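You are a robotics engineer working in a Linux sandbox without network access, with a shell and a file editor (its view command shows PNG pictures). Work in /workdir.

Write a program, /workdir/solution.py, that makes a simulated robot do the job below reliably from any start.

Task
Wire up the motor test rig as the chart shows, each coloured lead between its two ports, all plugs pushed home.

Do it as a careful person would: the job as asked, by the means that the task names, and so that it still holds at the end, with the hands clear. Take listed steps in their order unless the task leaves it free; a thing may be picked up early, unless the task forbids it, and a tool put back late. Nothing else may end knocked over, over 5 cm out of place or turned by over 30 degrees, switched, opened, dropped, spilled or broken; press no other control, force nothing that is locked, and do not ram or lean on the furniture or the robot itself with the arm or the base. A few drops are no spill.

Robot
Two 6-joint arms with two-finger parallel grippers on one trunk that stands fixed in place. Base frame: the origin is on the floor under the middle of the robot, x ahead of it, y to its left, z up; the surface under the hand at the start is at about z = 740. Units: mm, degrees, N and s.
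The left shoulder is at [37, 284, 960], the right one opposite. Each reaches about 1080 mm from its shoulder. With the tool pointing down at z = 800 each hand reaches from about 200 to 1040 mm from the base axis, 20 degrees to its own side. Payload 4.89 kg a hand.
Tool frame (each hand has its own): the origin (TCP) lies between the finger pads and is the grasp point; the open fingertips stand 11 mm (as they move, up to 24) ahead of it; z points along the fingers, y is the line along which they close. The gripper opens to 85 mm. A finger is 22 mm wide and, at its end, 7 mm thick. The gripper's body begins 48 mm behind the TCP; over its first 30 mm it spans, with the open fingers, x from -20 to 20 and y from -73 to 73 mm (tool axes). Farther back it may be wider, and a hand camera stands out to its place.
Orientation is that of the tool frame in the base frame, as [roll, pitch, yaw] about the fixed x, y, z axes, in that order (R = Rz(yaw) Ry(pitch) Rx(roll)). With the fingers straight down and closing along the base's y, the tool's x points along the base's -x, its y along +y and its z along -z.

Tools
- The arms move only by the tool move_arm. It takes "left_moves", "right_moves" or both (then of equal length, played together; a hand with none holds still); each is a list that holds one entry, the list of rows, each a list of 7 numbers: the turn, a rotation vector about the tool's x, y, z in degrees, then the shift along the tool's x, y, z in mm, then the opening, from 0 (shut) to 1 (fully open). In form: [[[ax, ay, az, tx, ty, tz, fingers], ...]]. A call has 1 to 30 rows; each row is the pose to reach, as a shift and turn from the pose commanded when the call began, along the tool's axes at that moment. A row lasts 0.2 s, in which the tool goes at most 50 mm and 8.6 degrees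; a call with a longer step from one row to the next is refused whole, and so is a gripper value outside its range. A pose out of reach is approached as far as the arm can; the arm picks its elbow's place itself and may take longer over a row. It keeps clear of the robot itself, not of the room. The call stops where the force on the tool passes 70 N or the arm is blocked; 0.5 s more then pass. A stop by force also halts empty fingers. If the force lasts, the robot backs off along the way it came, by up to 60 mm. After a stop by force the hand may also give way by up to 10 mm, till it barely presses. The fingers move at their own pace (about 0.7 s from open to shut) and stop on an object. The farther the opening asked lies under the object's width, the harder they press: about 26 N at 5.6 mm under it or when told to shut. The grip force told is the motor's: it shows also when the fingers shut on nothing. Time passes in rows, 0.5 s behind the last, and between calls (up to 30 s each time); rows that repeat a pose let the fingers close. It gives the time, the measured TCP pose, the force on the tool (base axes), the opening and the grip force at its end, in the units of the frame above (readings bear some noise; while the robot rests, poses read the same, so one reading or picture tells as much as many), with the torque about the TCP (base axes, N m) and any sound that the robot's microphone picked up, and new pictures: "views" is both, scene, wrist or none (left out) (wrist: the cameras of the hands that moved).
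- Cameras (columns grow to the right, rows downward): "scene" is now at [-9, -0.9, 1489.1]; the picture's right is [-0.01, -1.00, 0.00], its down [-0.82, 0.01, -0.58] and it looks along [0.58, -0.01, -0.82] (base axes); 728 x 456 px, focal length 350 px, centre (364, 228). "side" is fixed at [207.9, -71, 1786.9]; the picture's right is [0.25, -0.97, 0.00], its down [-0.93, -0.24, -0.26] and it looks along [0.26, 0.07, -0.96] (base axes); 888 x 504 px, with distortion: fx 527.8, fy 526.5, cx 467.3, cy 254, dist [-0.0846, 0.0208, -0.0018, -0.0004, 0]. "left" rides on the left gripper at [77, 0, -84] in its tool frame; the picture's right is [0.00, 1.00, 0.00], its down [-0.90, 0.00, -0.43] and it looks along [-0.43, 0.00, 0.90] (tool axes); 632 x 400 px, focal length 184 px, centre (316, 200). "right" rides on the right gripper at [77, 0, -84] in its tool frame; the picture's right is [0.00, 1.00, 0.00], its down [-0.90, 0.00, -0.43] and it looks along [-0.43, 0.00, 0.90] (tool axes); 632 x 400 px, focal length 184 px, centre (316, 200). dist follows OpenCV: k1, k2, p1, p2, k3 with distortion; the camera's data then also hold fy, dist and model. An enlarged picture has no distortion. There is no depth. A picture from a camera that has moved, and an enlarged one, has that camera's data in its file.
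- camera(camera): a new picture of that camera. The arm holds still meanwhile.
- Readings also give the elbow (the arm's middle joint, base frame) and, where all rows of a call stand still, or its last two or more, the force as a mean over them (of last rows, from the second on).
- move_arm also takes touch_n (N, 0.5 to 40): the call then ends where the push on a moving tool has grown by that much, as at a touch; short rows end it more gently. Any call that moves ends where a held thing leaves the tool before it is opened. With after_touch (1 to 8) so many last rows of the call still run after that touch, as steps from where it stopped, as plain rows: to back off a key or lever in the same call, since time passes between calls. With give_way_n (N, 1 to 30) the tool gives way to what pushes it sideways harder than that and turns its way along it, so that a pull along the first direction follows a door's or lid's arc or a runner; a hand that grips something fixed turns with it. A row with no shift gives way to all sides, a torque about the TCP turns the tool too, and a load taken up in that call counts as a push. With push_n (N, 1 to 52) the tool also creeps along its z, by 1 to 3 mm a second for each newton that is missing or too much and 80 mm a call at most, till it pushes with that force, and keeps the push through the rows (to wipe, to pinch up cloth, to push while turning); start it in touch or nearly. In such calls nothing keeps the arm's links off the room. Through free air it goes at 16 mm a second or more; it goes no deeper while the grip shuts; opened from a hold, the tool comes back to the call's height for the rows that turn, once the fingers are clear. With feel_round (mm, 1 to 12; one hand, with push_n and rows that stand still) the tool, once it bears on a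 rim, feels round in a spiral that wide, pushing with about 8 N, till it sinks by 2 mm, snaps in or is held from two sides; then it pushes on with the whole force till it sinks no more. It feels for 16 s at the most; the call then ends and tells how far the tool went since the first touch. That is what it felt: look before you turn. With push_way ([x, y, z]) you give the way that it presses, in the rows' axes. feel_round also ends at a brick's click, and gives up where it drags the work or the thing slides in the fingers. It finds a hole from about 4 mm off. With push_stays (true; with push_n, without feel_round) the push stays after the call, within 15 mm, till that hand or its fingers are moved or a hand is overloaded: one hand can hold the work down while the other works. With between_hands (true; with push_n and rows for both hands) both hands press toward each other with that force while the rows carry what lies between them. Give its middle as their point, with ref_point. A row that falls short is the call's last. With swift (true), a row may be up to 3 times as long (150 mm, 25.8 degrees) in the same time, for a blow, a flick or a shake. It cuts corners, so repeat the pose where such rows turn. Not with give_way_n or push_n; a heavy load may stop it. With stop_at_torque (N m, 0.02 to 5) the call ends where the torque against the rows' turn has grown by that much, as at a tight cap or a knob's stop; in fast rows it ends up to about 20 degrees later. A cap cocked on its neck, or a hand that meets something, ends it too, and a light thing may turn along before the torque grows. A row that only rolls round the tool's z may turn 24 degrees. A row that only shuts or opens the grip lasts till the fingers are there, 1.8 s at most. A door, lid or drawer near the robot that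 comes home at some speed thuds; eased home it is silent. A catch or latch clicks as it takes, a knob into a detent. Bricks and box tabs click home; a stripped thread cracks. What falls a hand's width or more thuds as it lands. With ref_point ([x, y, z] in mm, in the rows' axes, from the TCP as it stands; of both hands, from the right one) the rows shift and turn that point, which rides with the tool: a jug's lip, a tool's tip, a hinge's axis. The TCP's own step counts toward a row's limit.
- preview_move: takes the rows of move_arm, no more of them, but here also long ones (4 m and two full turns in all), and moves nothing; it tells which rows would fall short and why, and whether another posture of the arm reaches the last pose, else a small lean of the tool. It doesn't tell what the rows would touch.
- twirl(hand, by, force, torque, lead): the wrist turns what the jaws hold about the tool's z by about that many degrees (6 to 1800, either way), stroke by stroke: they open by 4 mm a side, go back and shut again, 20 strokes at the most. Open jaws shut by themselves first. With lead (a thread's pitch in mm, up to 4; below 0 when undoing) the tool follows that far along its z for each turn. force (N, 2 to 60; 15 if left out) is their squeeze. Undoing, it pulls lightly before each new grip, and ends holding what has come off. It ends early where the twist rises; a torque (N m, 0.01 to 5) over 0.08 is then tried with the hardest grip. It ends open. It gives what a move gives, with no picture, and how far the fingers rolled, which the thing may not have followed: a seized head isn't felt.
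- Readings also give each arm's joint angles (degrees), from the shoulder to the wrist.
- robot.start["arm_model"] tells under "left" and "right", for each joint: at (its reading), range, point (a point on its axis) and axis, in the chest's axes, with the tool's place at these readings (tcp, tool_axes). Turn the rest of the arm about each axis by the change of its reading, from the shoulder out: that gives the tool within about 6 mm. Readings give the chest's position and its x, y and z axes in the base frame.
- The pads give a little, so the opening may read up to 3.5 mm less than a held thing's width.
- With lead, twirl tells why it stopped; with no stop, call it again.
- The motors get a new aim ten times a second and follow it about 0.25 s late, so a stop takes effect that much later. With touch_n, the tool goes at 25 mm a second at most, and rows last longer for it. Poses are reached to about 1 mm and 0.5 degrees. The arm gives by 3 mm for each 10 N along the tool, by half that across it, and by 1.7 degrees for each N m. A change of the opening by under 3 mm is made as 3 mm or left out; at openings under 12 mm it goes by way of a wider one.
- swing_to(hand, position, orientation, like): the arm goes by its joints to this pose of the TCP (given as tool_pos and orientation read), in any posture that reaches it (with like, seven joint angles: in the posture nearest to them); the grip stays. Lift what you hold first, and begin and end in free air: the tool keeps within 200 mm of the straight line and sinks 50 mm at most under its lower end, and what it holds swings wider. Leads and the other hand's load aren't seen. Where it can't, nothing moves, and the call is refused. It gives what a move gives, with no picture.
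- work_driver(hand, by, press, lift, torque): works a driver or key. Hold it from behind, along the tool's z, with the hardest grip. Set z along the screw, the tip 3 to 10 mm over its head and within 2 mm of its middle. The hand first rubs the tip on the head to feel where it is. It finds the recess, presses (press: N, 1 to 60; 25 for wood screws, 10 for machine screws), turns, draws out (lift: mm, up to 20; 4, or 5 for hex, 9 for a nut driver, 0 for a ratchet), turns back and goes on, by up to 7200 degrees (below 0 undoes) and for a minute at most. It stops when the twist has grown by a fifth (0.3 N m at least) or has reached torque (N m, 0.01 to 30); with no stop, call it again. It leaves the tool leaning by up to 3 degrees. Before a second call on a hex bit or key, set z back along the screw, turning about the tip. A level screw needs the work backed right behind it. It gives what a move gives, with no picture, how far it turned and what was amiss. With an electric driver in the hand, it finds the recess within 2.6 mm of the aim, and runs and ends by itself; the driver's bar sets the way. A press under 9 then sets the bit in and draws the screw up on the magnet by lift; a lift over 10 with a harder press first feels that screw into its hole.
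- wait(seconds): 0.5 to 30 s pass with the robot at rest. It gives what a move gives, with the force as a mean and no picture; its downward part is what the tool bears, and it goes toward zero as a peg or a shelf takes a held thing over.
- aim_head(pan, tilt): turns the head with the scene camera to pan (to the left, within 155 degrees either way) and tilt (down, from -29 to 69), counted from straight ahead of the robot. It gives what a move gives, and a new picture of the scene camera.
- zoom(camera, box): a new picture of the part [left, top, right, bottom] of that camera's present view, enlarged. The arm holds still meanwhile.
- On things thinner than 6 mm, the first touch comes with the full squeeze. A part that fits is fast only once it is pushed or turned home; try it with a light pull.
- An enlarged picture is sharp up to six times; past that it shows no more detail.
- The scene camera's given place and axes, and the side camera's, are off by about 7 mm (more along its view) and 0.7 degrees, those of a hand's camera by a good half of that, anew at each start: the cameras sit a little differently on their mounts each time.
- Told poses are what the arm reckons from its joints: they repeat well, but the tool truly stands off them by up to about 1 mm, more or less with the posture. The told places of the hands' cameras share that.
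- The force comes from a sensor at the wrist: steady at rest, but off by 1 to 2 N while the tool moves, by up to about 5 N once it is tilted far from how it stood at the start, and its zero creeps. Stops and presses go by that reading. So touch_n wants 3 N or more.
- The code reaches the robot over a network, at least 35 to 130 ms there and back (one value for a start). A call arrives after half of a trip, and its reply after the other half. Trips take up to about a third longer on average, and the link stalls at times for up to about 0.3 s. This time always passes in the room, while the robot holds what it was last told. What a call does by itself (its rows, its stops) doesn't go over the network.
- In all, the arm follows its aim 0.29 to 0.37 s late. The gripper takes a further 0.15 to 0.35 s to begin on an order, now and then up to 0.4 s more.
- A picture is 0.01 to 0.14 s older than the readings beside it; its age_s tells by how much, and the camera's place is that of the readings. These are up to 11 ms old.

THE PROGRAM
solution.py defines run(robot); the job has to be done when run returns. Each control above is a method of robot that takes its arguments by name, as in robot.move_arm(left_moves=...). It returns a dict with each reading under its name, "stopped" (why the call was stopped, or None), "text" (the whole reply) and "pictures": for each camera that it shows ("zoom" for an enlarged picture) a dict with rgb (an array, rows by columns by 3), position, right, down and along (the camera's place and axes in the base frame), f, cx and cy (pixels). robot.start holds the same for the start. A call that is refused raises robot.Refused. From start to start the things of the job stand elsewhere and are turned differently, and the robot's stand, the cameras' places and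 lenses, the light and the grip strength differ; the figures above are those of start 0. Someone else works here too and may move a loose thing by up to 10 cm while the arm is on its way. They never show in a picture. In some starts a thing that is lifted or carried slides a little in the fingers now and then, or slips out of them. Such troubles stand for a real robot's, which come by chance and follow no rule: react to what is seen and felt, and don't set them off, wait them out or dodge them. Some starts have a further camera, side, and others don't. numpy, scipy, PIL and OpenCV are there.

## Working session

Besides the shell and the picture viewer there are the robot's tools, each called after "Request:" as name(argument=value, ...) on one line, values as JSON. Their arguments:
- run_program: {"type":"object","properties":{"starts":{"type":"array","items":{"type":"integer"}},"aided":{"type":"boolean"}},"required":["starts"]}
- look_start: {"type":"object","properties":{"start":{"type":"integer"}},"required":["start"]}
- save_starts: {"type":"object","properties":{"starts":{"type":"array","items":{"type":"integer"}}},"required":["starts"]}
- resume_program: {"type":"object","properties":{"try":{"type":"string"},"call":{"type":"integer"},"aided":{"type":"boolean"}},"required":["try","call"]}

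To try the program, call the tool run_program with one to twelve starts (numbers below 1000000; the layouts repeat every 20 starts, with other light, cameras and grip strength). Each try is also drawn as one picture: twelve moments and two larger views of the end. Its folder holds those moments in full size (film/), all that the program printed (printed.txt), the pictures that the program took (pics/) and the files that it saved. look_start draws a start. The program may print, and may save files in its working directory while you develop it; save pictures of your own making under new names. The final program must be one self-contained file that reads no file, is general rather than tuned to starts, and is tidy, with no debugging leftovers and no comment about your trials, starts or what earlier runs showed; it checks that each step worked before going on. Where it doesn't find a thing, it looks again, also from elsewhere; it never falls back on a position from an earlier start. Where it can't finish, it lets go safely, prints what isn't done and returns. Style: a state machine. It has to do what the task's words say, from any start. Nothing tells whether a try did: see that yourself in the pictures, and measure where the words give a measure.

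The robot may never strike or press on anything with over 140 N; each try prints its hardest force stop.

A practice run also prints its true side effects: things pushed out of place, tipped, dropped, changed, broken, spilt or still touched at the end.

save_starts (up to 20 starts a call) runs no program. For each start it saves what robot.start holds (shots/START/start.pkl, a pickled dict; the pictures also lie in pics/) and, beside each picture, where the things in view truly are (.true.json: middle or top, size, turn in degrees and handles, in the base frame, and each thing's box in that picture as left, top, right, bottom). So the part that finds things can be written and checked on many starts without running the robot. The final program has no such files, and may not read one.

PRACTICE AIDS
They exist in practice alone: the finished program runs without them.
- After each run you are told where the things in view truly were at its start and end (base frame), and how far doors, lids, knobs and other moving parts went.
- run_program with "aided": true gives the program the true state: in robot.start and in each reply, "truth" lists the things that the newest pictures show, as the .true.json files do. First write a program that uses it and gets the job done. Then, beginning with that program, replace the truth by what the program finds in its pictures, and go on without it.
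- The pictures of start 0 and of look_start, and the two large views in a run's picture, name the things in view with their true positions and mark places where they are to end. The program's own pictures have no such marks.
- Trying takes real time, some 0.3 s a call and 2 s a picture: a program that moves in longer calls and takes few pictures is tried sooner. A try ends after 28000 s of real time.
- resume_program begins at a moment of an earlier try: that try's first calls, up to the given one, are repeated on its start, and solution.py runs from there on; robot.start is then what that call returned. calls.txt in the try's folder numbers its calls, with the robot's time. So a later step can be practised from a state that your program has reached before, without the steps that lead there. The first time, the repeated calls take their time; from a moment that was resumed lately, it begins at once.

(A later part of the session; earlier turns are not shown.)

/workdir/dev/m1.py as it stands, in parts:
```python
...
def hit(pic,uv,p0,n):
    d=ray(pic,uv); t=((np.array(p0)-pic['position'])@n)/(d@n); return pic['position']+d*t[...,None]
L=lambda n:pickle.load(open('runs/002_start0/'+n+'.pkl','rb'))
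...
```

View /workdir/out/m.png

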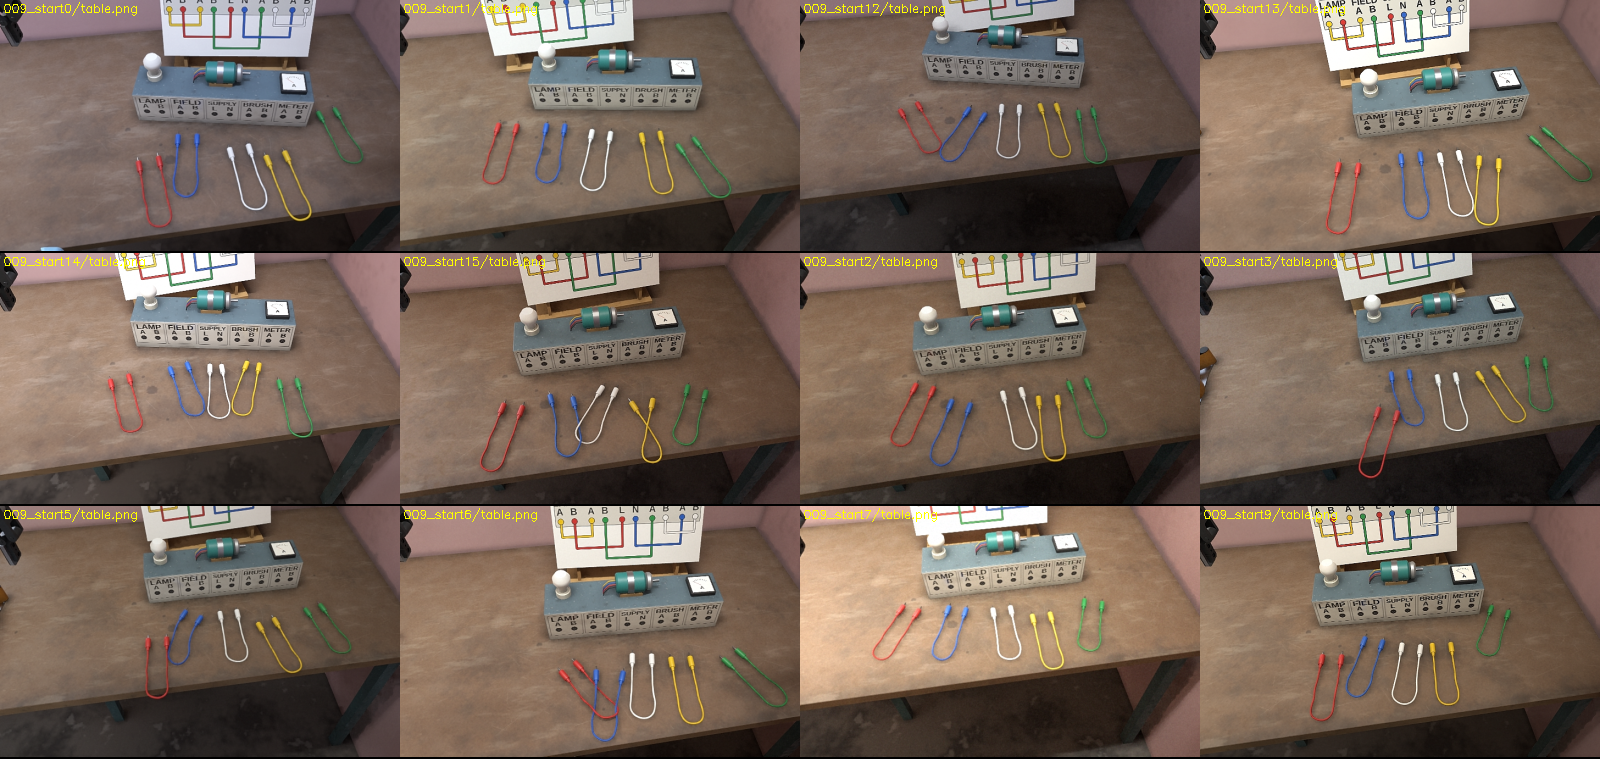

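```bash
cd /workdir; cat > dev/p1_geom.py <<'EOF'
"""Wires the motor test rig as its chart shows.

The head camera finds the rig, reads the chart and maps the leads.  The leads
are wired from the rig's right end to its left, one plug at a time, each drawn
in from the left so that its second plug trails on open table.  The hand
cameras guide every grasp and every plug to its port.  Units: mm, degrees, N.
"""
import itertools
from dataclasses import dataclass
from functools import cached_property

import cv2
import numpy as np
from scipy.optimize import least_squares
from scipy.spatial.transform import Rotation

UP = np.array([0.0, 0.0, 1.0])
TABLE_Z = 740.0
COLOURS = ("red", "green", "blue", "yellow", "white")

# The rig.  Its own axes: s along the panel to the left, d out of the panel.
RIG_HALF, RIG_DEPTH, RIG_TOP, RIG_PEAK = 230.0, 110.0, TABLE_Z + 105, TABLE_Z + 180
PORT_S = np.array([200.0, 160, 110, 70, 20, -20, -70, -110, -160, -200])
PORT_Z, PORT_RADIUS = TABLE_Z + 42, 8.0

# A plug, measured along its axis from the middle of its barrel.
BARREL_HALF, BARREL_RADIUS, PIN_LENGTH, BOOT_END = 13.5, 6.5, 14.0, -23.5
PIN_TIP = BARREL_HALF + PIN_LENGTH
LYING_Z = TABLE_Z + BARREL_RADIUS

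# The hands.
FULL_OPENING, FINGER_TIP, FINGER_HALF, FINGER_THICK = 85.0, 24.0, 11.0, 7.0
HAND_CAMERA = np.array([77.0, 0.0, -84.0])
LEAN = 15.0


# ---------------------------------------------------------------- geometry

def unit(v):
    return v / np.linalg.norm(v, axis=-1, keepdims=True)


def direction(heading, rise=0.0):
    """Unit vectors of the given headings and elevations."""
    h, r = np.broadcast_arrays(np.radians(heading), np.radians(rise))
    return np.stack([np.cos(h) * np.cos(r), np.sin(h) * np.cos(r), np.sin(r)], -1)


def wrap(angle):
    return (angle + 180.0) % 360.0 - 180.0


def ramp(x, low, high):
    return np.clip((x - low) / (high - low), 0.0, 1.0)


def span(half, step):
    """Evenly spaced values from -half to half."""
    return np.linspace(-half, half, 2 * int(round(half / step)) + 1)


def combinations(*values):
    """Every combination of the values, one to a row."""
    return np.stack([m.ravel() for m in np.meshgrid(*values, indexing="ij")], -1)


def tool_axes(heading, lean=LEAN):
    """Fingers down and leaning toward the heading, the camera behind them."""
    turn = Rotation.from_euler("yz", [-lean, heading], degrees=True)
    return turn.as_matrix() @ np.diag([-1.0, 1.0, -1.0])


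@dataclass
class Rig:
    """The middle of the panel's foot, and the heading that leads into the ports."""
    x: float
    y: float
    heading: float

    @property
    def inward(self):
        return direction(self.heading)

    @property
    def left(self):
        return direction(self.heading + 90)

    def point(self, s, d, z):
        s, d, z = (np.asarray(v, float)[..., None] for v in (s, d, z))
        return np.array([self.x, self.y, 0.0]) + s * self.left - d * self.inward + z * UP

    def local(self, point):
        off = point - np.array([self.x, self.y, 0.0])
        return off @ self.left, -(off @ self.inward), off[..., 2]

    def port(self, index):
        return self.point(PORT_S[index], 0, PORT_Z)

    def shifted(self, s, d, turn=0.0):
        x, y, _ = self.point(s, d, 0)
        return Rig(x, y, self.heading + turn)

    def box(self, s, d, z):
        """The corners of a box given by its bounds in the rig's axes."""
        return self.point(*combinations(s, d, z).T)


@dataclass
class Plug:
    colour: str
    centre: np.ndarray
    heading: float
    score: float = 1.0

    @property
    def axis(self):
        return direction(self.heading)


class View:
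    """A picture, with its camera's told place put right by `lens` (shift, turn)."""

    def __init__(self, picture, lens):
        self.picture = picture
        self.rgb = picture["rgb"]
        self.focal = picture["f"]
        self.middle = np.array([picture["cx"], picture["cy"]])
        told = np.stack([picture["right"], picture["down"], picture["along"]], 1)
        self.eye = picture["position"] + told @ lens[:3]
        self.axes = told @ Rotation.from_rotvec(lens[3:], degrees=True).as_matrix()

    def pixel(self, points):
        seen = (points - self.eye) @ self.axes
        return self.middle + self.focal * seen[..., :2] / np.maximum(seen[..., 2:], 1.0)

    def sample(self, image, points):
        """The image's values where the points appear; zero outside the picture."""
        pixels = (self.pixel(points) - 0.5).astype(np.float32).reshape(-1, 2)
        padded = np.resize(pixels, (-(-len(pixels) // 512), 512, 2))
        values = cv2.remap(image, padded, None, cv2.INTER_LINEAR)
        values = values.reshape(-1, *image.shape[2:])[:len(pixels)]
        return values.reshape(points.shape[:-1] + image.shape[2:])

    def covers(self, points):
        pixels = self.pixel(points)
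        return np.all((pixels > 0) & (pixels < self.rgb.shape[1::-1]), -1)

    def frame(self, points):
        """The zoom box that holds the points."""
        size = np.array(self.rgb.shape[1::-1], float)
        pixels = self.pixel(points)
        low, high = pixels.min(0), pixels.max(0)
        extent = size * np.clip(np.max((high - low) / size), 1 / 6, 0.98)
        corner = np.clip((low + high - extent) / 2, 0, size - extent)
        return [int(v) for v in (*corner, *(corner + extent))]

    def shadow(self, points):
        """The mask of the points' convex hull."""
        mask = np.zeros(self.rgb.shape[:2], np.uint8)
        pixels = np.clip(self.pixel(points), -2e4, 2e4).astype(np.int32)
        return cv2.fillConvexPoly(mask, cv2.convexHull(pixels), 1)

    @cached_property
    def light(self):
        """Logarithm of red, green and blue."""
        return np.log(cv2.GaussianBlur(self.rgb.astype(np.float32), (0, 0), 0.8) + 4)

    @cached_property
    def grey(self):
        return self.rgb.astype(np.float32).mean(2)

    @cached_property
    def tint(self):
        """Red and blue against green, counted from the wooden table's."""
        tint = self.light[..., ::2] - self.light[..., 1:2]
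        wood = np.array([0.19, -0.16], np.float32)
        for reach in (0.18, 0.1):
            near = np.linalg.norm(tint[::3, ::3] - wood, axis=2) < reach
            if near.mean() > 0.02:
                wood = np.median(tint[::3, ::3][near], 0)
        return tint - wood

    @cached_property
    def shine(self):
        """How much brighter in blue each pixel is than the table round it."""
        blue = self.light[..., 2]
        wood = (np.linalg.norm(self.tint, axis=2) < 0.09) & (self.grey > 20)
        small = lambda image: cv2.resize(image.astype(np.float32), None, fx=0.125, fy=0.125,
                                         interpolation=cv2.INTER_AREA)
        blur = lambda image: (cv2.GaussianBlur(image, (0, 0), 1.5)
                              + 0.05 * cv2.GaussianBlur(image, (0, 0), 6) + 1e-3 * image.mean())
        table = blur(small(blue * wood)) / (blur(small(wood)) + 1e-9)
        return blue - cv2.resize(table, blue.shape[::-1])

    @cached_property
    def masks(self):
        """For each colour of lead, how much each pixel looks like it (0 to 1)."""
        red, blue = self.tint[..., 0], self.tint[..., 1]
        neutral = ramp(np.hypot(red + 0.14, blue - 0.13), 0.3, 0.2)
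        masks = {
            "red": ramp(red, 0.2, 0.5) * ramp(blue, -0.35, -0.15),
            "green": ramp(red, -0.25, -0.55) * ramp(blue, 0.1, -0.05),
            "blue": ramp(blue, 0.3, 0.55) * ramp(red, -0.15, -0.35),
            "yellow": ramp(blue, -0.2, -0.55) * ramp(red, -0.45, -0.25) * ramp(red, 0.4, 0.25),
            "white": ramp(self.shine, 0.15, 0.45) * neutral,
        }
        return {colour: mask.astype(np.float32) for colour, mask in masks.items()}

    def off_rig(self, rig):
        """The mask of all but the rig's housing."""
        housing = rig.box((-RIG_HALF - 1, RIG_HALF + 1), (1, -RIG_DEPTH), (TABLE_Z, RIG_TOP))
        return 1 - self.shadow(housing)

EOF
cat > dev/p2_see.py <<'EOF'

# ---------------------------------------------------------------- seeing the rig

def disc_match(image, step, margin=3.5):
    """How well each pixel of a flat view, `step` mm a pixel, centres a dark port."""
    offsets = span(PORT_RADIUS + margin, step)
    disc = ramp(np.hypot(*np.meshgrid(offsets, offsets)), PORT_RADIUS - 0.7, PORT_RADIUS + 0.7)
    match = cv2.matchTemplate(image, disc.astype(np.float32), cv2.TM_CCOEFF_NORMED)
    return np.pad(match, len(offsets) // 2)


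def find_port_row(view, around, reach, turn):
    """The rig whose ten ports best explain the dark spots near `around`, or None."""
    step = 2.0
    s, d = span(reach[0] + RIG_HALF, step), span(reach[1], step)
    offsets = np.round(PORT_S / step).astype(int)
    best, rig = 0.5, None
    for change in span(turn, 1.0):
        trial = around.shifted(0, 0, change)
        flat = view.sample(view.grey, trial.point(s[None], d[:, None], PORT_Z))
        dark = cv2.blur(flat, (13, 13)) > 1.2 * cv2.blur(flat, (5, 5)) + 1
        match = cv2.dilate(disc_match(flat, step) * dark, np.ones((3, 5)))
        total = np.mean([np.roll(match, -offset, 1) for offset in offsets], 0)
        total[:, np.abs(s) > reach[0]] = 0
        row, column = np.unravel_index(total.argmax(), total.shape)
        if total[row, column] > best:
            best, rig = total[row, column], trial.shifted(s[column], d[row])
    return rig


def spot_ports(view, rig, ports, reach):
    """Where on the panel's plane the open ports appear: {port: point}."""
    step = 0.25
    offsets = span(reach + PORT_RADIUS + 3.5, step)
    found = {}
    for port in ports:
        patch = rig.point(PORT_S[port] + offsets[None], 0, PORT_Z + offsets[:, None])
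        if not view.covers(patch[len(offsets) // 2, len(offsets) // 2]):
            continue
        match = cv2.GaussianBlur(disc_match(view.sample(view.grey, patch), step), (0, 0), 1)
        row, column = np.unravel_index(match.argmax(), match.shape)
        disc = patch[row, column] + 11 * np.array([UP, -UP, rig.left, -rig.left])
        inside = max(abs(offsets[row]), abs(offsets[column])) < reach - 0.6
        if match[row, column] > 0.72 and inside and view.covers(disc).all():
            found[port] = patch[row, column]
    return found


def adjust(sightings, lenses, rig, spread, move_rig=True):
    """Fit the cameras' mounting errors, and the rig, to sightings of its ports.

    A sighting is (camera, picture, ports, pixels).  Gives the lenses, the rig
    and the misfit in mm."""
    cameras = sorted({sighting[0] for sighting in sightings})

    def unpack(x):
        return (dict(lenses, **dict(zip(cameras, x[3:].reshape(-1, 6)))),
                rig.shifted(*x[:3]) if move_rig else rig)

    def misfits(x):
        fitted, placed = unpack(x)
        errors = []
        for camera, picture, ports, pixels in sightings:
            view, points = View(picture, fitted[camera]), placed.port(ports)
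            scale = (points - view.eye) @ view.axes[:, 2:] / view.focal
            errors.append(((view.pixel(points) - pixels) * scale).ravel())
        return np.concatenate(errors)

    prior = np.concatenate([[300.0, 300.0, 30.0], np.tile(np.repeat(spread, 3), len(cameras))])
    fit = least_squares(lambda x: np.concatenate([misfits(x) / 0.5, x / prior]),
                        np.zeros(len(prior)), loss="soft_l1", f_scale=2.0)
    return (*unpack(fit.x), float(np.sqrt(np.mean(misfits(fit.x) ** 2))))


def lettering(view, rig, margin=(0, 0)):
    """The panel's lettered band seen from the front, at 1 mm a pixel."""
    s, z = span(RIG_HALF - 6 + margin[0], 1), span(22 + margin[1], 1)
    return view.sample(view.grey, rig.point(s[None], 0, PORT_Z + 34 + z[:, None]))


def match_lettering(view, rig, band, margin):
    """The rig shifted so that its lettering lies on `band`, and how well it then does."""
    match = cv2.matchTemplate(lettering(view, rig, margin), band, cv2.TM_CCOEFF_NORMED)
    row, column = np.unravel_index(match.argmax(), match.shape)
    level = rig.point(0, 0, PORT_Z + 34)
    ray = level + (column - margin[0]) * rig.left + (row - margin[1]) * UP - view.eye
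    x, y, _ = view.eye + ray * (level[2] - view.eye[2]) / ray[2]
    return float(match[row, column]), Rig(x, y, rig.heading)


def follow_rig(view, rig, band):
    """The rig as it stands now: the same one if it has not moved, None if it is not seen."""
    def gap(other):
        return np.linalg.norm(other.port([0, -1]) - rig.port([0, -1]), axis=1).max()

    def best(trials, margin):
        return max((match_lettering(view, trial, band, margin) for trial in trials),
                   key=lambda result: result[0])

    score, found = match_lettering(view, rig, band, (4, 4))
    if score > 0.75 and gap(found) < 1.5:
        return rig
    score, found = best((rig.shifted(0, d, turn) for d in span(120, 20) for turn in span(30, 1.5)),
                        (130, 14))
    for turns in (span(1.5, 0.5), span(0.4, 0.1)):
        score, found = best((found.shifted(0, 0, turn) for turn in turns), (5, 5))
    if score < 0.5:
        return None
    return rig if gap(found) < 2.0 else found


# ---------------------------------------------------------------- reading the chart

def ring(image, centre, radius):
    turn = np.radians(np.arange(0, 360, 15))
    x, y = (np.round(centre[k] + radius * f(turn)).astype(int) for k, f in enumerate((np.cos, np.sin)))
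    return image[np.clip(y, 0, image.shape[0] - 1), np.clip(x, 0, image.shape[1] - 1)]


def read_chart(view, rig):
    """{colour: (left port, right port)} from the chart's row of dots, or None."""
    plane = rig.point(-span(420, 1)[None], -200, TABLE_Z + 200 - span(170, 1)[:, None])
    grey = view.sample(view.grey, plane)
    neutral = np.linalg.norm(view.sample(view.tint, plane) - [-0.15, 0.14], axis=2) < 0.14
    paper = neutral & (grey > 0.6 * np.percentile(grey, 95))
    dots = []
    for colour in COLOURS[:-1]:
        painted = (view.sample(view.masks[colour], plane) > 0.4).astype(np.uint8)
        depth = cv2.GaussianBlur(cv2.distanceTransform(painted, cv2.DIST_L2, 5), (0, 0), 2)
        rows, columns = np.nonzero((depth == cv2.dilate(depth, np.ones((21, 21)))) & (depth > 2))
        peaks = [(depth[y, x], x, y) for x, y in zip(columns, rows)
                 if ring(paper, (x, y), 16).mean() > 0.45]
        if len(peaks) < 2:
            return None
        dots += [(x, y, colour) for _, x, y in sorted(peaks)[-2:]]
    dots.sort()
    places = np.array([dot[:2] for dot in dots], float)

    def white_dot(centre):
        inside = np.median(ring(grey, centre, 2))
        rim = np.min([ring(grey, centre, radius) for radius in range(5, 14)], 0)
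        return ring(paper, centre, 2).mean() > 0.5 and np.mean(rim < 0.9 * inside) > 0.5

    readings = []
    for white in itertools.combinations(range(len(PORT_S)), 2):
        ports = [port for port in range(len(PORT_S)) if port not in white]
        curve = np.polyfit(PORT_S[ports], places, 2)
        row = np.vander(PORT_S, 3) @ curve
        misfit = np.abs(row[ports] - places).max()
        if misfit < 3.5 and all(white_dot(row[port]) for port in white):
            readings.append((misfit, white, ports))
    if not readings:
        return None
    _, white, ports = min(readings)
    chart = {colour: tuple(port for port, dot in zip(ports, dots) if dot[2] == colour)
             for colour in COLOURS[:-1]}
    return dict(chart, white=white)


# ---------------------------------------------------------------- seeing plugs

def _outline_table():
    """Rows of (place along the axis, radius, angle round the rim from its foremost point)."""
    front = [(BARREL_HALF, BARREL_RADIUS, angle) for angle in span(75, 18.75)]
    sides = [(x, BARREL_RADIUS, angle) for x in span(11, 5.5) for angle in (-90, 90)]
    rear = [(-BARREL_HALF, BARREL_RADIUS, angle) for angle in (-128, -116, -104, 104, 116, 128)]
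    boot = [(x, radius, angle) for x, radius in ((-20.5, 3.3), (-23, 2.9), (-27, 1.9), (-31, 1.9))
            for angle in (-90, 90)]
    return np.array(front + sides + rear + boot)


OUTLINE = _outline_table()


def outline(eye, centres, axes):
    """Points on the outline of each plug as seen from `eye`, and the way out of it there."""
    sight = unit(centres - eye)
    across = unit(np.cross(axes, sight))
    slant = np.sum(axes * sight, -1, keepdims=True)
    ahead = unit(axes - slant * sight)
    foremost = np.cross(axes, across) * np.where(slant < 0, -1, 1)
    x, radius, angle = OUTLINE.T[:, :, None, None]
    cos, sin = np.cos(np.radians(angle)), np.sin(np.radians(angle))
    points = centres + x * axes + radius * (sin * across + cos * foremost)
    return points, unit(cos * ahead + (np.abs(slant) + 1e-3) * sin * across)


def outline_score(view, mask, centres, axes, gaps):
    """For each pose, the mask just inside the plug's outline less the mask just outside."""
    points, out = outline(view.eye, centres, axes)
    return np.mean([view.sample(mask, points - gap * out) - view.sample(mask, points + gap * out)
                    for gap in gaps], (0, 1))


def fit_plug(view, mask, plug, reach, turn):
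    """The lying plug within `reach` and `turn` of `plug` that best fits the mask."""
    stages = ((reach, 2.0, turn, 12.0, (1.8,)), (3.0, 0.75, 9.0, 3.0, (0.8, 1.6)),
              (0.75, 0.25, 2.0, 1.0, (0.4, 0.9, 1.6)))
    for half, step, half_turn, turn_step, gaps in stages:
        trials = combinations(span(half, step), span(half, step), span(half_turn, turn_step))
        centres, headings = plug.centre + trials * [1, 1, 0], plug.heading + trials[:, 2]
        best = outline_score(view, mask, centres, direction(headings), gaps).argmax()
        plug = Plug(plug.colour, centres[best], wrap(headings[best]))
    plug.score = float(outline_score(view, mask, plug.centre[None], plug.axis[None], (1.8,))[0])
    return plug


def find_plugs(view, rig, colour, near=None):
    """The plugs of a colour that lie on the table (or `near` a point), best first."""
    if near is None:
        area = rig.point(span(600, 1.5)[None], 100 + span(260, 1.5)[:, None], LYING_Z)
    else:
        area = near * [1, 1, 0] + LYING_Z * UP + np.stack(
            [*np.meshgrid(span(75, 1.5), span(75, 1.5)), np.zeros((101, 101))], -1)
    mask = view.masks[colour] * view.off_rig(rig)
    flat = view.sample(mask, area)
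    bulk = cv2.GaussianBlur(flat, (0, 0), 2.5) - cv2.blur(flat, (27, 27))
    peaks = (bulk == cv2.dilate(bulk, np.ones((7, 7)))) & (bulk > 0.33)
    spots = area[peaks][np.argsort(-bulk[peaks])[:6]]
    fits = [fit_plug(view, mask, Plug(colour, spot, 0.0), 10.0, 180.0) for spot in spots]
    plugs = []
    for plug in sorted(fits, key=lambda plug: -plug.score):
        if plug.score > 0.42 and all(np.linalg.norm(plug.centre - other.centre) > 11.5
                                     for other in plugs):
            plugs.append(plug)
    return plugs

EOF
cat > dev/t_see.py <<'EOF'
import sys,glob,pickle,time
exec(open('dev/p1_geom.py').read()+open('dev/p2_see.py').read())
np.set_printoptions(precision=2,suppress=True,linewidth=200)
Z=np.zeros(6)
for d in sorted(glob.glob('runs/009_*')):
    D=pickle.load(open(d+'/data.pkl','rb')); t0=time.time()
    v=View(D['table'],Z); rig=find_port_row(v,Rig(650,0,0),(250,250),30)
    tr=[o for o in D['table']['truth'] if 'rig' in o['name']]
    print(d,rig and np.array([rig.x,rig.y,rig.heading]),tr and (tr[0]['centre'][:2]-55*direction(tr[0]['yaw']+90)[:2],tr[0]['yaw']+90),round(time.time()-t0,1))
    sp=spot_ports(v,rig,range(10),8); print('  scene ports',len(sp), 'chart',read_chart(View(D['chart'],Z),rig) if 'chart' in D else None)
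    if 'left0' not in D: continue
    S=[];lenses={'left':Z,'right':Z,'scene':Z}; r=rig
    for h in('left','right'):
        for k in range(3):
            w=View(D[f'{h}{k}'],lenses[h])
            if k==0: r=find_port_row(w,r,(35,45),3) or r
            f=spot_ports(w,r,range(10),10); 
            S.append((h,w.picture,list(f),w.pixel(np.array(list(f.values())))))
            lenses,r,mis=adjust(S,lenses,r,(4,.5)); print('   ',h,k,len(f),round(mis,2),lenses[h],np.array([r.x,r.y,r.heading]))
    lenses,_,mis=adjust([('scene',v.picture,list(sp),v.pixel(np.array(list(sp.values()))))],lenses,r,(8,.8),False); print('   scene',lenses['scene'],mis)
    v=View(D['table'],lenses['scene'])
    def cmp(pl,T):
        o=min([o for o in T if o['name']==pl.colour+' plug'],key=lambda o:np.linalg.norm(o['centre']-pl.centre)); e=pl.centre-o['centre']
        return f"{pl.colour[0]}({e@pl.axis:.1f},{e@direction(pl.heading+90):.1f},{wrap(pl.heading-o['yaw']-90):.0f}|{pl.score:.2f})"
    t0=time.time(); print('  ',*[cmp(p,D['table']['truth']) for c in COLOURS for p in find_plugs(v,r,c)],round(time.time()-t0,1))
    out=[]
    for c in COLOURS:
        p=D['hover_'+c]; w=View(p,lenses['left' if c in('red','white') else 'right'])
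        out+=[cmp(q,p['truth']) for q in find_plugs(w,r,c,p['tool'][0])]
    print('  ',*out)
    pickle.dump((lenses,(r.x,r.y,r.heading)),open(d+'/cal.pkl','wb'))
EOF
python3 dev/t_see.py
```

```text
runs/009_start0 [585.36 -10.63  -3.  ] [] 0.4
  scene ports 10 chart {'red': (1, 4), 'green': (3, 6), 'blue': (5, 8), 'yellow': (0, 2), 'white': (7, 9)}
    left 0 9 0.05 [-0.   -1.45  2.06  0.09 -0.27 -0.19] [564.49   3.45  -1.43]
    left 1 8 0.12 [ 1.64 -0.81  2.83  0.   -0.26 -0.28] [565.92   5.02  -1.3 ]
    left 2 10 0.12 [ 2.06 -0.78  2.45  0.1  -0.46 -0.01] [565.14   4.54  -1.64]
    right 0 9 0.11 [-1.19  0.03  2.29 -0.01  0.13 -0.33] [565.05   4.53  -1.74]
    right 1 10 0.13 [-0.93  1.05  1.99  0.35  0.04 -0.19] [564.73   4.56  -1.91]
    right 2 8 0.17 [-0.4   0.5   1.51  0.32 -0.12 -0.05] [564.46   4.27  -2.12]
   scene [-4.38  3.95 -7.85 -0.72 -0.46 -0.61] 0.09026609981344742
   r(-0.6,0.7,0|0.91) r(-1.1,0.9,0|0.91) r(-98.7,-11.6,-5|0.44) r(60.3,2.0,174|0.44) g(-2.3,0.9,-1|0.94) g(-2.6,1.6,0|0.91) b(-1.2,0.5,0|0.98) b(-1.6,0.6,1|0.97) y(-0.6,-0.1,1|0.64) y(-1.3,2.4,-2|0.63) y(142.7,-38.0,-164|0.47) w(0.0,0.5,1|0.86) w(-0.2,0.5,-1|0.82) w(-60.1,-9.4,-6|0.45) 0.6
   r(-1.4,0.9,0|1.00) r(-1.2,0.8,0|0.92) r(76.8,-4.0,-176|0.42) g(-2.5,0.9,0|1.00) g(-2.6,0.6,0|1.00) b(-2.1,0.6,0|1.00) b(-2.3,0.6,0|1.00) y(-1.7,1.4,-1|0.97) y(-1.6,0.7,1|0.71) w(-1.4,-0.0,0|0.99) w(-1.3,1.5,1|0.89) w(78.4,-7.5,-172|0.45)
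runs/009_start1 [634.11   6.28  -1.  ] [] 0.4
  scene ports 10 chart None
runs/009_start12 [736.39  46.65  -5.  ] [] 0.4
  scene ports 10 chart {'red': (1, 4), 'green': (3, 6), 'blue': (5, 8), 'yellow': (0, 2), 'white': (7, 9)}
    left 0 8 0.07 [-0.03 -2.7   4.02  0.17  0.35  0.24] [735.56  38.48  -3.21]
    left 1 7 0.11 [ 2.12 -1.32  5.88 -0.04  0.29  0.22] [738.53  40.19  -3.2 ]
    left 2 10 0.1 [ 1.85 -1.38  5.9  -0.08  0.36  0.16] [738.7   40.24  -3.13]
    right 0 9 0.09 [ 1.61 -0.87 -0.21  0.06  0.15 -0.42] [738.62  40.21  -3.22]
    right 1 10 0.14 [ 0.58 -0.11  0.2   0.12  0.32 -0.55] [738.8   39.97  -3.09]
    right 2 8 0.15 [ 0.83  0.04 -0.02  0.19  0.25 -0.46] [738.72  39.88  -3.19]
   scene [ 4.04 -1.08  4.65  0.09  0.38 -0.75] 0.133583769087683
   r(-3.5,0.8,0|0.90) r(-3.4,1.0,0|0.87) r(146.9,-29.2,-167|0.44) r(99.1,-6.7,-175|0.43) r(-55.4,6.2,2|0.43) g(-2.6,0.4,0|0.92) g(-2.3,-0.4,-1|0.92) g(84.0,-8.2,-172|0.44) b(-3.0,0.1,1|0.97) b(-3.3,-0.3,0|0.96) b(-119.7,-0.6,0|0.44) y(-1.2,1.6,-3|0.64) y(-0.7,-1.0,2|0.62) w(-1.6,0.3,-1|0.90) w(-1.2,0.6,-1|0.89) 0.6
   r(-3.0,1.3,0|1.00) r(-2.3,1.4,0|1.00) r(75.6,4.8,172|0.43) g(-3.1,0.0,-1|1.00) g(-3.8,0.5,0|1.00) g(-59.9,-8.4,-5|0.43) b(-2.3,-0.3,0|1.00) b(-2.7,-0.5,0|1.00) b(78.7,-6.2,-173|0.42) y(-3.0,0.4,1|0.98) y(-3.6,1.2,1|0.94) y(70.9,5.4,172|0.44) w(-2.7,0.1,0|0.99) w(-3.7,0.6,1|0.99)
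runs/009_start13 [567.56 -60.06   8.  ] [] 0.4
  scene ports 10 chart None
    left 0 9 0.05 [-0.01 -0.97  1.37  0.06 -0.21 -0.14] [574.48 -66.44   9.15]
    left 1 8 0.11 [ 1.03  0.29  2.71 -0.12 -0.19 -0.16] [576.82 -64.96   9.19]
    left 2 10 0.17 [ 0.07  0.7   3.1  -0.1  -0.03 -0.23] [577.51 -64.9    9.32]
    right 0 9 0.15 [ 0.07  4.29 -0.56 -0.27  0.51 -0.09] [577.42 -64.93   9.23]
    right 1 10 0.16 [ 0.16  3.   -0.74 -0.54  0.54 -0.08] [577.41 -64.73   9.21]
    right 2 8 0.16 [ 0.38  3.15 -0.73 -0.46  0.49  0.04] [577.3  -64.74   9.09]
   scene [-1.45 -1.71 -6.68  0.37  0.25 -0.55] 0.08464248478501465
   r(-2.1,-0.2,0|0.93) r(-1.2,-0.4,0|0.93) r(-62.6,8.5,6|0.43) g(-1.7,-1.5,-2|0.94) g(-1.4,-1.0,-2|0.93) g(140.0,53.1,155|0.45) b(-1.7,-0.8,1|0.99) b(-1.4,-0.6,0|0.98) b(122.3,-8.6,-175|0.49) y(-0.1,0.7,-3|0.63) y(-0.0,-1.5,1|0.63) w(-0.7,-0.2,0|0.98) w(0.1,-0.8,-1|0.98) 0.5
   r(-1.6,-0.1,0|1.00) r(-1.1,-0.0,0|0.99) r(74.2,7.0,171|0.42) g(-2.2,-0.9,0|1.00) g(-1.7,-0.3,0|1.00) b(-1.5,-0.0,0|1.00) b(-2.3,-0.4,0|1.00) b(73.6,6.7,172|0.43) y(-1.9,0.3,-1|0.98) y(-1.9,0.3,-1|0.97) w(-2.0,0.3,1|1.00) w(-0.6,-0.5,0|1.00) w(74.7,-6.3,-172|0.46)
runs/009_start14 [688.99  17.98  -3.  ] [] 0.4
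  scene ports 10 chart None
runs/009_start15 [619.55  44.19   8.  ] [] 0.4
  scene ports 10 chart None
    left 0 9 0.07 [-0.    0.38 -0.53 -0.03  0.49  0.33] [628.54  30.76   8.9 ]
    left 1 8 0.18 [ 4.   -1.84 -2.27 -0.1   0.67  0.22] [625.6   35.2    9.09]
    left 2 10 0.21 [ 4.36 -2.4  -2.23 -0.26  0.79 -0.03] [625.69  35.97   9.37]
    right 0 9 0.19 [ 1.61  3.73  1.56 -0.25  0.09 -0.62] [625.57  35.91   9.24]
    right 1 10 0.18 [ 1.01  3.26  1.74 -0.42  0.22 -0.7 ] [625.74  35.93   9.33]
    right 2 8 0.21 [ 1.8   3.7   1.26 -0.25  0.03 -0.49] [625.54  35.76   9.09]
   scene [ 5.57 -1.04 -9.97  0.18  0.29 -0.34] 0.12124952576655029
   r(-3.3,-1.4,0|0.94) r(-3.6,-0.8,0|0.92) r(122.2,11.1,174|0.44) g(-2.4,0.3,0|0.94) g(-2.9,0.5,0|0.94) g(-111.9,15.1,8|0.45) b(-3.6,-0.0,0|0.98) b(-4.1,0.7,0|0.96) b(112.8,21.6,164|0.49) y(-1.4,-1.1,-178|0.62) y(-0.7,-1.9,-178|0.58) y(-86.2,3.2,-180|0.49) y(145.4,-6.8,-17|0.43) w(-2.1,0.7,0|0.93) w(-1.4,0.9,-1|0.89) w(129.7,-24.1,-166|0.49) w(451.1,194.2,126|0.47) 0.6
   r(-3.1,0.6,0|1.00) r(-3.0,0.1,0|1.00) g(-2.0,0.4,0|1.00) g(-2.0,0.3,0|1.00) g(71.9,-6.5,-172|0.44) g(-53.2,-9.1,-6|0.43) b(-3.3,0.1,0|1.00) b(-3.5,1.1,1|0.99) y(-2.4,0.1,-179|0.72) y(-2.3,1.0,179|0.70) y(52.2,44.9,-38|0.43) w(-2.7,0.4,0|0.99) w(-3.2,-0.1,0|0.99) w(-69.6,-8.2,-4|0.43)
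runs/009_start2 [627.    42.93   9.  ] [] 0.5
  scene ports 10 chart None
    left 0 9 0.06 [-0.02 -1.92  2.8   0.13 -0.37 -0.25] [626.88  35.99   8.57]
    left 1 8 0.09 [-1.18 -1.41  2.55  0.41 -0.39 -0.31] [626.32  34.56   8.6 ]
    left 2 10 0.13 [-2.3  -1.11  3.18  0.31 -0.05 -0.77] [627.71  35.29   9.21]
    right 0 9 0.12 [ 0.55 -0.75 -4.59  0.06 -0.28 -0.3 ] [627.73  35.29   9.21]
    right 1 10 0.13 [ 0.78  0.17 -4.79  0.34 -0.32 -0.24] [627.55  35.34   9.12]
    right 2 8 0.17 [ 2.11  0.12 -5.24  0.4  -0.57 -0.04] [627.23  35.29   8.84]
   scene [ 3.47 -0.53 -2.22  0.06  0.41  0.22] 0.08768411774578673
   r(-0.7,0.6,1|0.91) r(-0.6,0.6,1|0.88) g(-1.4,-0.4,0|0.95) g(-1.8,-0.3,0|0.94) g(124.7,5.3,177|0.45) b(-1.4,0.5,0|0.98) b(-0.7,0.6,0|0.97) y(0.7,1.2,-3|0.62) y(0.0,-1.4,2|0.61) y(144.3,23.2,169|0.55) y(143.5,-44.5,-161|0.50) w(-0.2,-0.0,0|0.92) w(0.0,-0.3,0|0.90) w(124.1,6.6,177|0.52) 0.5
   r(-1.0,1.0,0|1.00) r(-1.2,0.7,0|1.00) g(-2.2,-0.1,0|1.00) g(-1.7,-0.2,0|1.00) b(-1.5,0.1,-1|1.00) b(-0.8,0.2,0|1.00) y(-1.1,0.6,-1|0.84) y(-1.2,-0.1,1|0.69) w(-2.3,0.0,1|1.00) w(-1.5,0.3,1|0.99)
runs/009_start3 [676.29 -68.48  10.  ] [] 0.5
  scene ports 10 chart None
    left 0 8 0.04 [-0.    2.47 -3.62 -0.16 -0.04 -0.03] [678.26 -64.79   9.07]
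    left 1 8 0.07 [ 1.03  1.31 -4.43 -0.12 -0.02 -0.01] [676.49 -63.9    9.04]
    left 2 10 0.1 [ 1.04  0.75 -4.77 -0.21 -0.11 -0.03] [676.4  -64.48   9.03]
    right 0 9 0.1 [ 0.8   0.11 -3.1  -0.    0.16 -0.26] [676.35 -64.5    8.97]
    right 1 10 0.17 [ 0.46 -0.66 -3.36 -0.07  0.09 -0.04] [675.99 -64.88   8.74]
    right 2 8 0.17 [ 0.37 -1.12 -3.24 -0.2   0.12 -0.14] [676.02 -64.82   8.81]
   scene [-0.09 -0.94 -2.64  0.09 -0.1   1.  ] 0.1129015744179943
   r(-2.5,0.1,-1|0.92) r(-2.1,1.0,1|0.91) r(143.3,-12.2,-174|0.55) r(125.4,-7.2,-176|0.51) g(-3.0,0.1,-1|0.95) g(-3.4,-0.2,-1|0.95) g(134.2,-15.4,-174|0.45) b(-2.5,-0.1,0|0.98) b(-1.6,0.5,0|0.98) y(-0.9,1.7,-4|0.63) y(-1.5,1.5,-4|0.62) y(-70.5,9.2,3|0.45) y(75.7,-7.0,-175|0.44) w(-1.0,-0.0,0|0.93) w(-1.8,0.5,0|0.92) 0.6
   r(-3.0,-0.0,-1|1.00) r(-2.7,0.9,0|1.00) g(-2.9,-0.2,0|1.00) g(-2.5,0.0,-1|1.00) g(79.8,-7.2,-173|0.44) b(-3.2,-0.2,0|1.00) b(-2.7,0.3,0|1.00) b(-64.8,-1.1,5|0.45) y(-2.3,0.2,-1|0.97) y(-2.6,-0.5,0|0.95) y(80.7,7.4,171|0.48) w(-3.2,0.2,0|1.00) w(-3.0,-0.1,-1|0.99)
runs/009_start5 [713.03 -17.4    8.  ] [] 0.4
  scene ports 10 chart None
runs/009_start6 [573.44 -42.84   5.  ] [] 0.4
  scene ports 10 chart None
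    left 0 9 0.05 [-0.    1.85 -2.66 -0.12  0.17  0.12] [581.35 -45.17   6.07]
    left 1 8 0.1 [ 0.49  1.68 -3.87  0.31  0.22 -0.04] [578.96 -44.77   6.23]
    left 2 10 0.15 [ 0.28  1.12 -3.85  0.13  0.39 -0.34] [579.39 -44.29   6.58]
    right 0 9 0.14 [ 1.45 -2.39  0.03  0.16  0.37 -0.34] [579.33 -44.32   6.5 ]
    right 1 10 0.23 [ 0.39 -2.23  0.44  0.15  0.45 -0.32] [579.3  -44.81   6.49]
    right 2 8 0.27 [ 0.63 -2.8  -0.17  0.11  0.31 -0.22] [579.18 -45.29   6.36]
   scene [-0.12 -1.   -0.51  0.21  0.31 -0.38] 0.07881683068368776
   r(-1.8,0.8,0|0.91) r(-1.3,0.5,-1|0.86) r(133.8,-22.8,-168|0.49) r(11.1,-158.7,-99|0.44) r(142.8,-38.0,-162|0.42) g(-1.2,0.3,-1|0.95) g(-1.6,-0.2,-1|0.94) b(-2.2,0.8,0|0.98) b(-1.5,0.8,1|0.95) b(-121.1,14.3,9|0.48) b(-48.7,9.5,5|0.45) y(-0.4,1.4,-3|0.64) y(-0.0,-0.9,2|0.64) y(137.4,10.4,174|0.49) y(-49.5,-6.2,-5|0.43) w(-1.0,1.1,0|0.91) w(-1.5,1.0,0|0.89) w(-88.0,-3.5,0|0.47) 0.6
   r(-0.6,1.0,-1|1.00) r(-0.6,1.0,-1|0.99) r(79.1,-4.6,-176|0.45) g(-2.9,1.0,0|1.00) g(-2.4,1.3,0|1.00) g(79.3,-9.3,-172|0.44) b(-2.3,1.7,0|1.00) b(-2.2,1.3,0|1.00) y(-1.9,1.1,0|0.99) y(-2.9,1.1,-1|0.98) w(-1.8,1.5,0|1.00) w(-2.8,2.1,1|0.99) w(80.0,5.4,172|0.44)
runs/009_start7 [737.43  36.12   9.  ] [] 0.4
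  scene ports 10 chart None
    left 0 9 0.06 [-0.    0.19 -0.27 -0.01  0.03  0.02] [726.17  32.55   9.14]
    left 1 8 0.11 [ 1.63  0.38 -0.63  0.09  0.14 -0.06] [725.59  34.63   9.25]
    left 2 10 0.11 [ 1.5   0.18 -0.51  0.03  0.2  -0.11] [725.66  34.85   9.29]
    right 0 9 0.09 [ 1.89 -2.69 -5.38  0.19  0.18  0.2 ] [725.73  34.86   9.34]
    right 1 10 0.11 [ 1.39 -4.06 -5.4  -0.16  0.26  0.18] [725.81  34.82   9.37]
    right 2 8 0.12 [ 1.06 -3.63 -5.32 -0.08  0.32  0.18] [725.9   34.83   9.43]
   scene [ 3.87  0.28 10.5  -0.27 -0.1  -0.34] 0.12118046684497201
   r(-4.3,-2.5,0|0.80) r(-5.0,-3.2,0|0.77) g(-1.0,-0.5,0|0.95) g(-0.9,-0.2,0|0.94) g(127.1,8.7,176|0.48) b(-2.9,-1.3,1|0.95) b(-4.2,-1.1,1|0.89) y(-4.5,0.2,4|0.64) y(-4.1,-0.5,1|0.60) w(-1.5,-0.5,0|0.90) w(-1.2,-0.6,2|0.85) w(124.3,3.6,179|0.50) 0.5
   r(-3.4,-1.1,0|1.00) r(-2.6,-0.9,0|1.00) r(78.5,8.1,171|0.43) g(-2.2,-0.3,0|1.00) g(-2.2,-0.3,0|1.00) b(-3.0,-0.3,1|1.00) b(-1.9,-1.0,0|1.00) y(-2.6,0.0,0|0.91) y(-1.8,-1.1,1|0.87) y(84.0,9.4,171|0.47) w(-3.0,-1.8,0|1.00) w(-3.5,-0.3,1|0.94) w(-56.9,-12.3,-7|0.42)
runs/009_start9 [620.28  53.18   6.  ] [] 0.4
  scene ports 10 chart None
```

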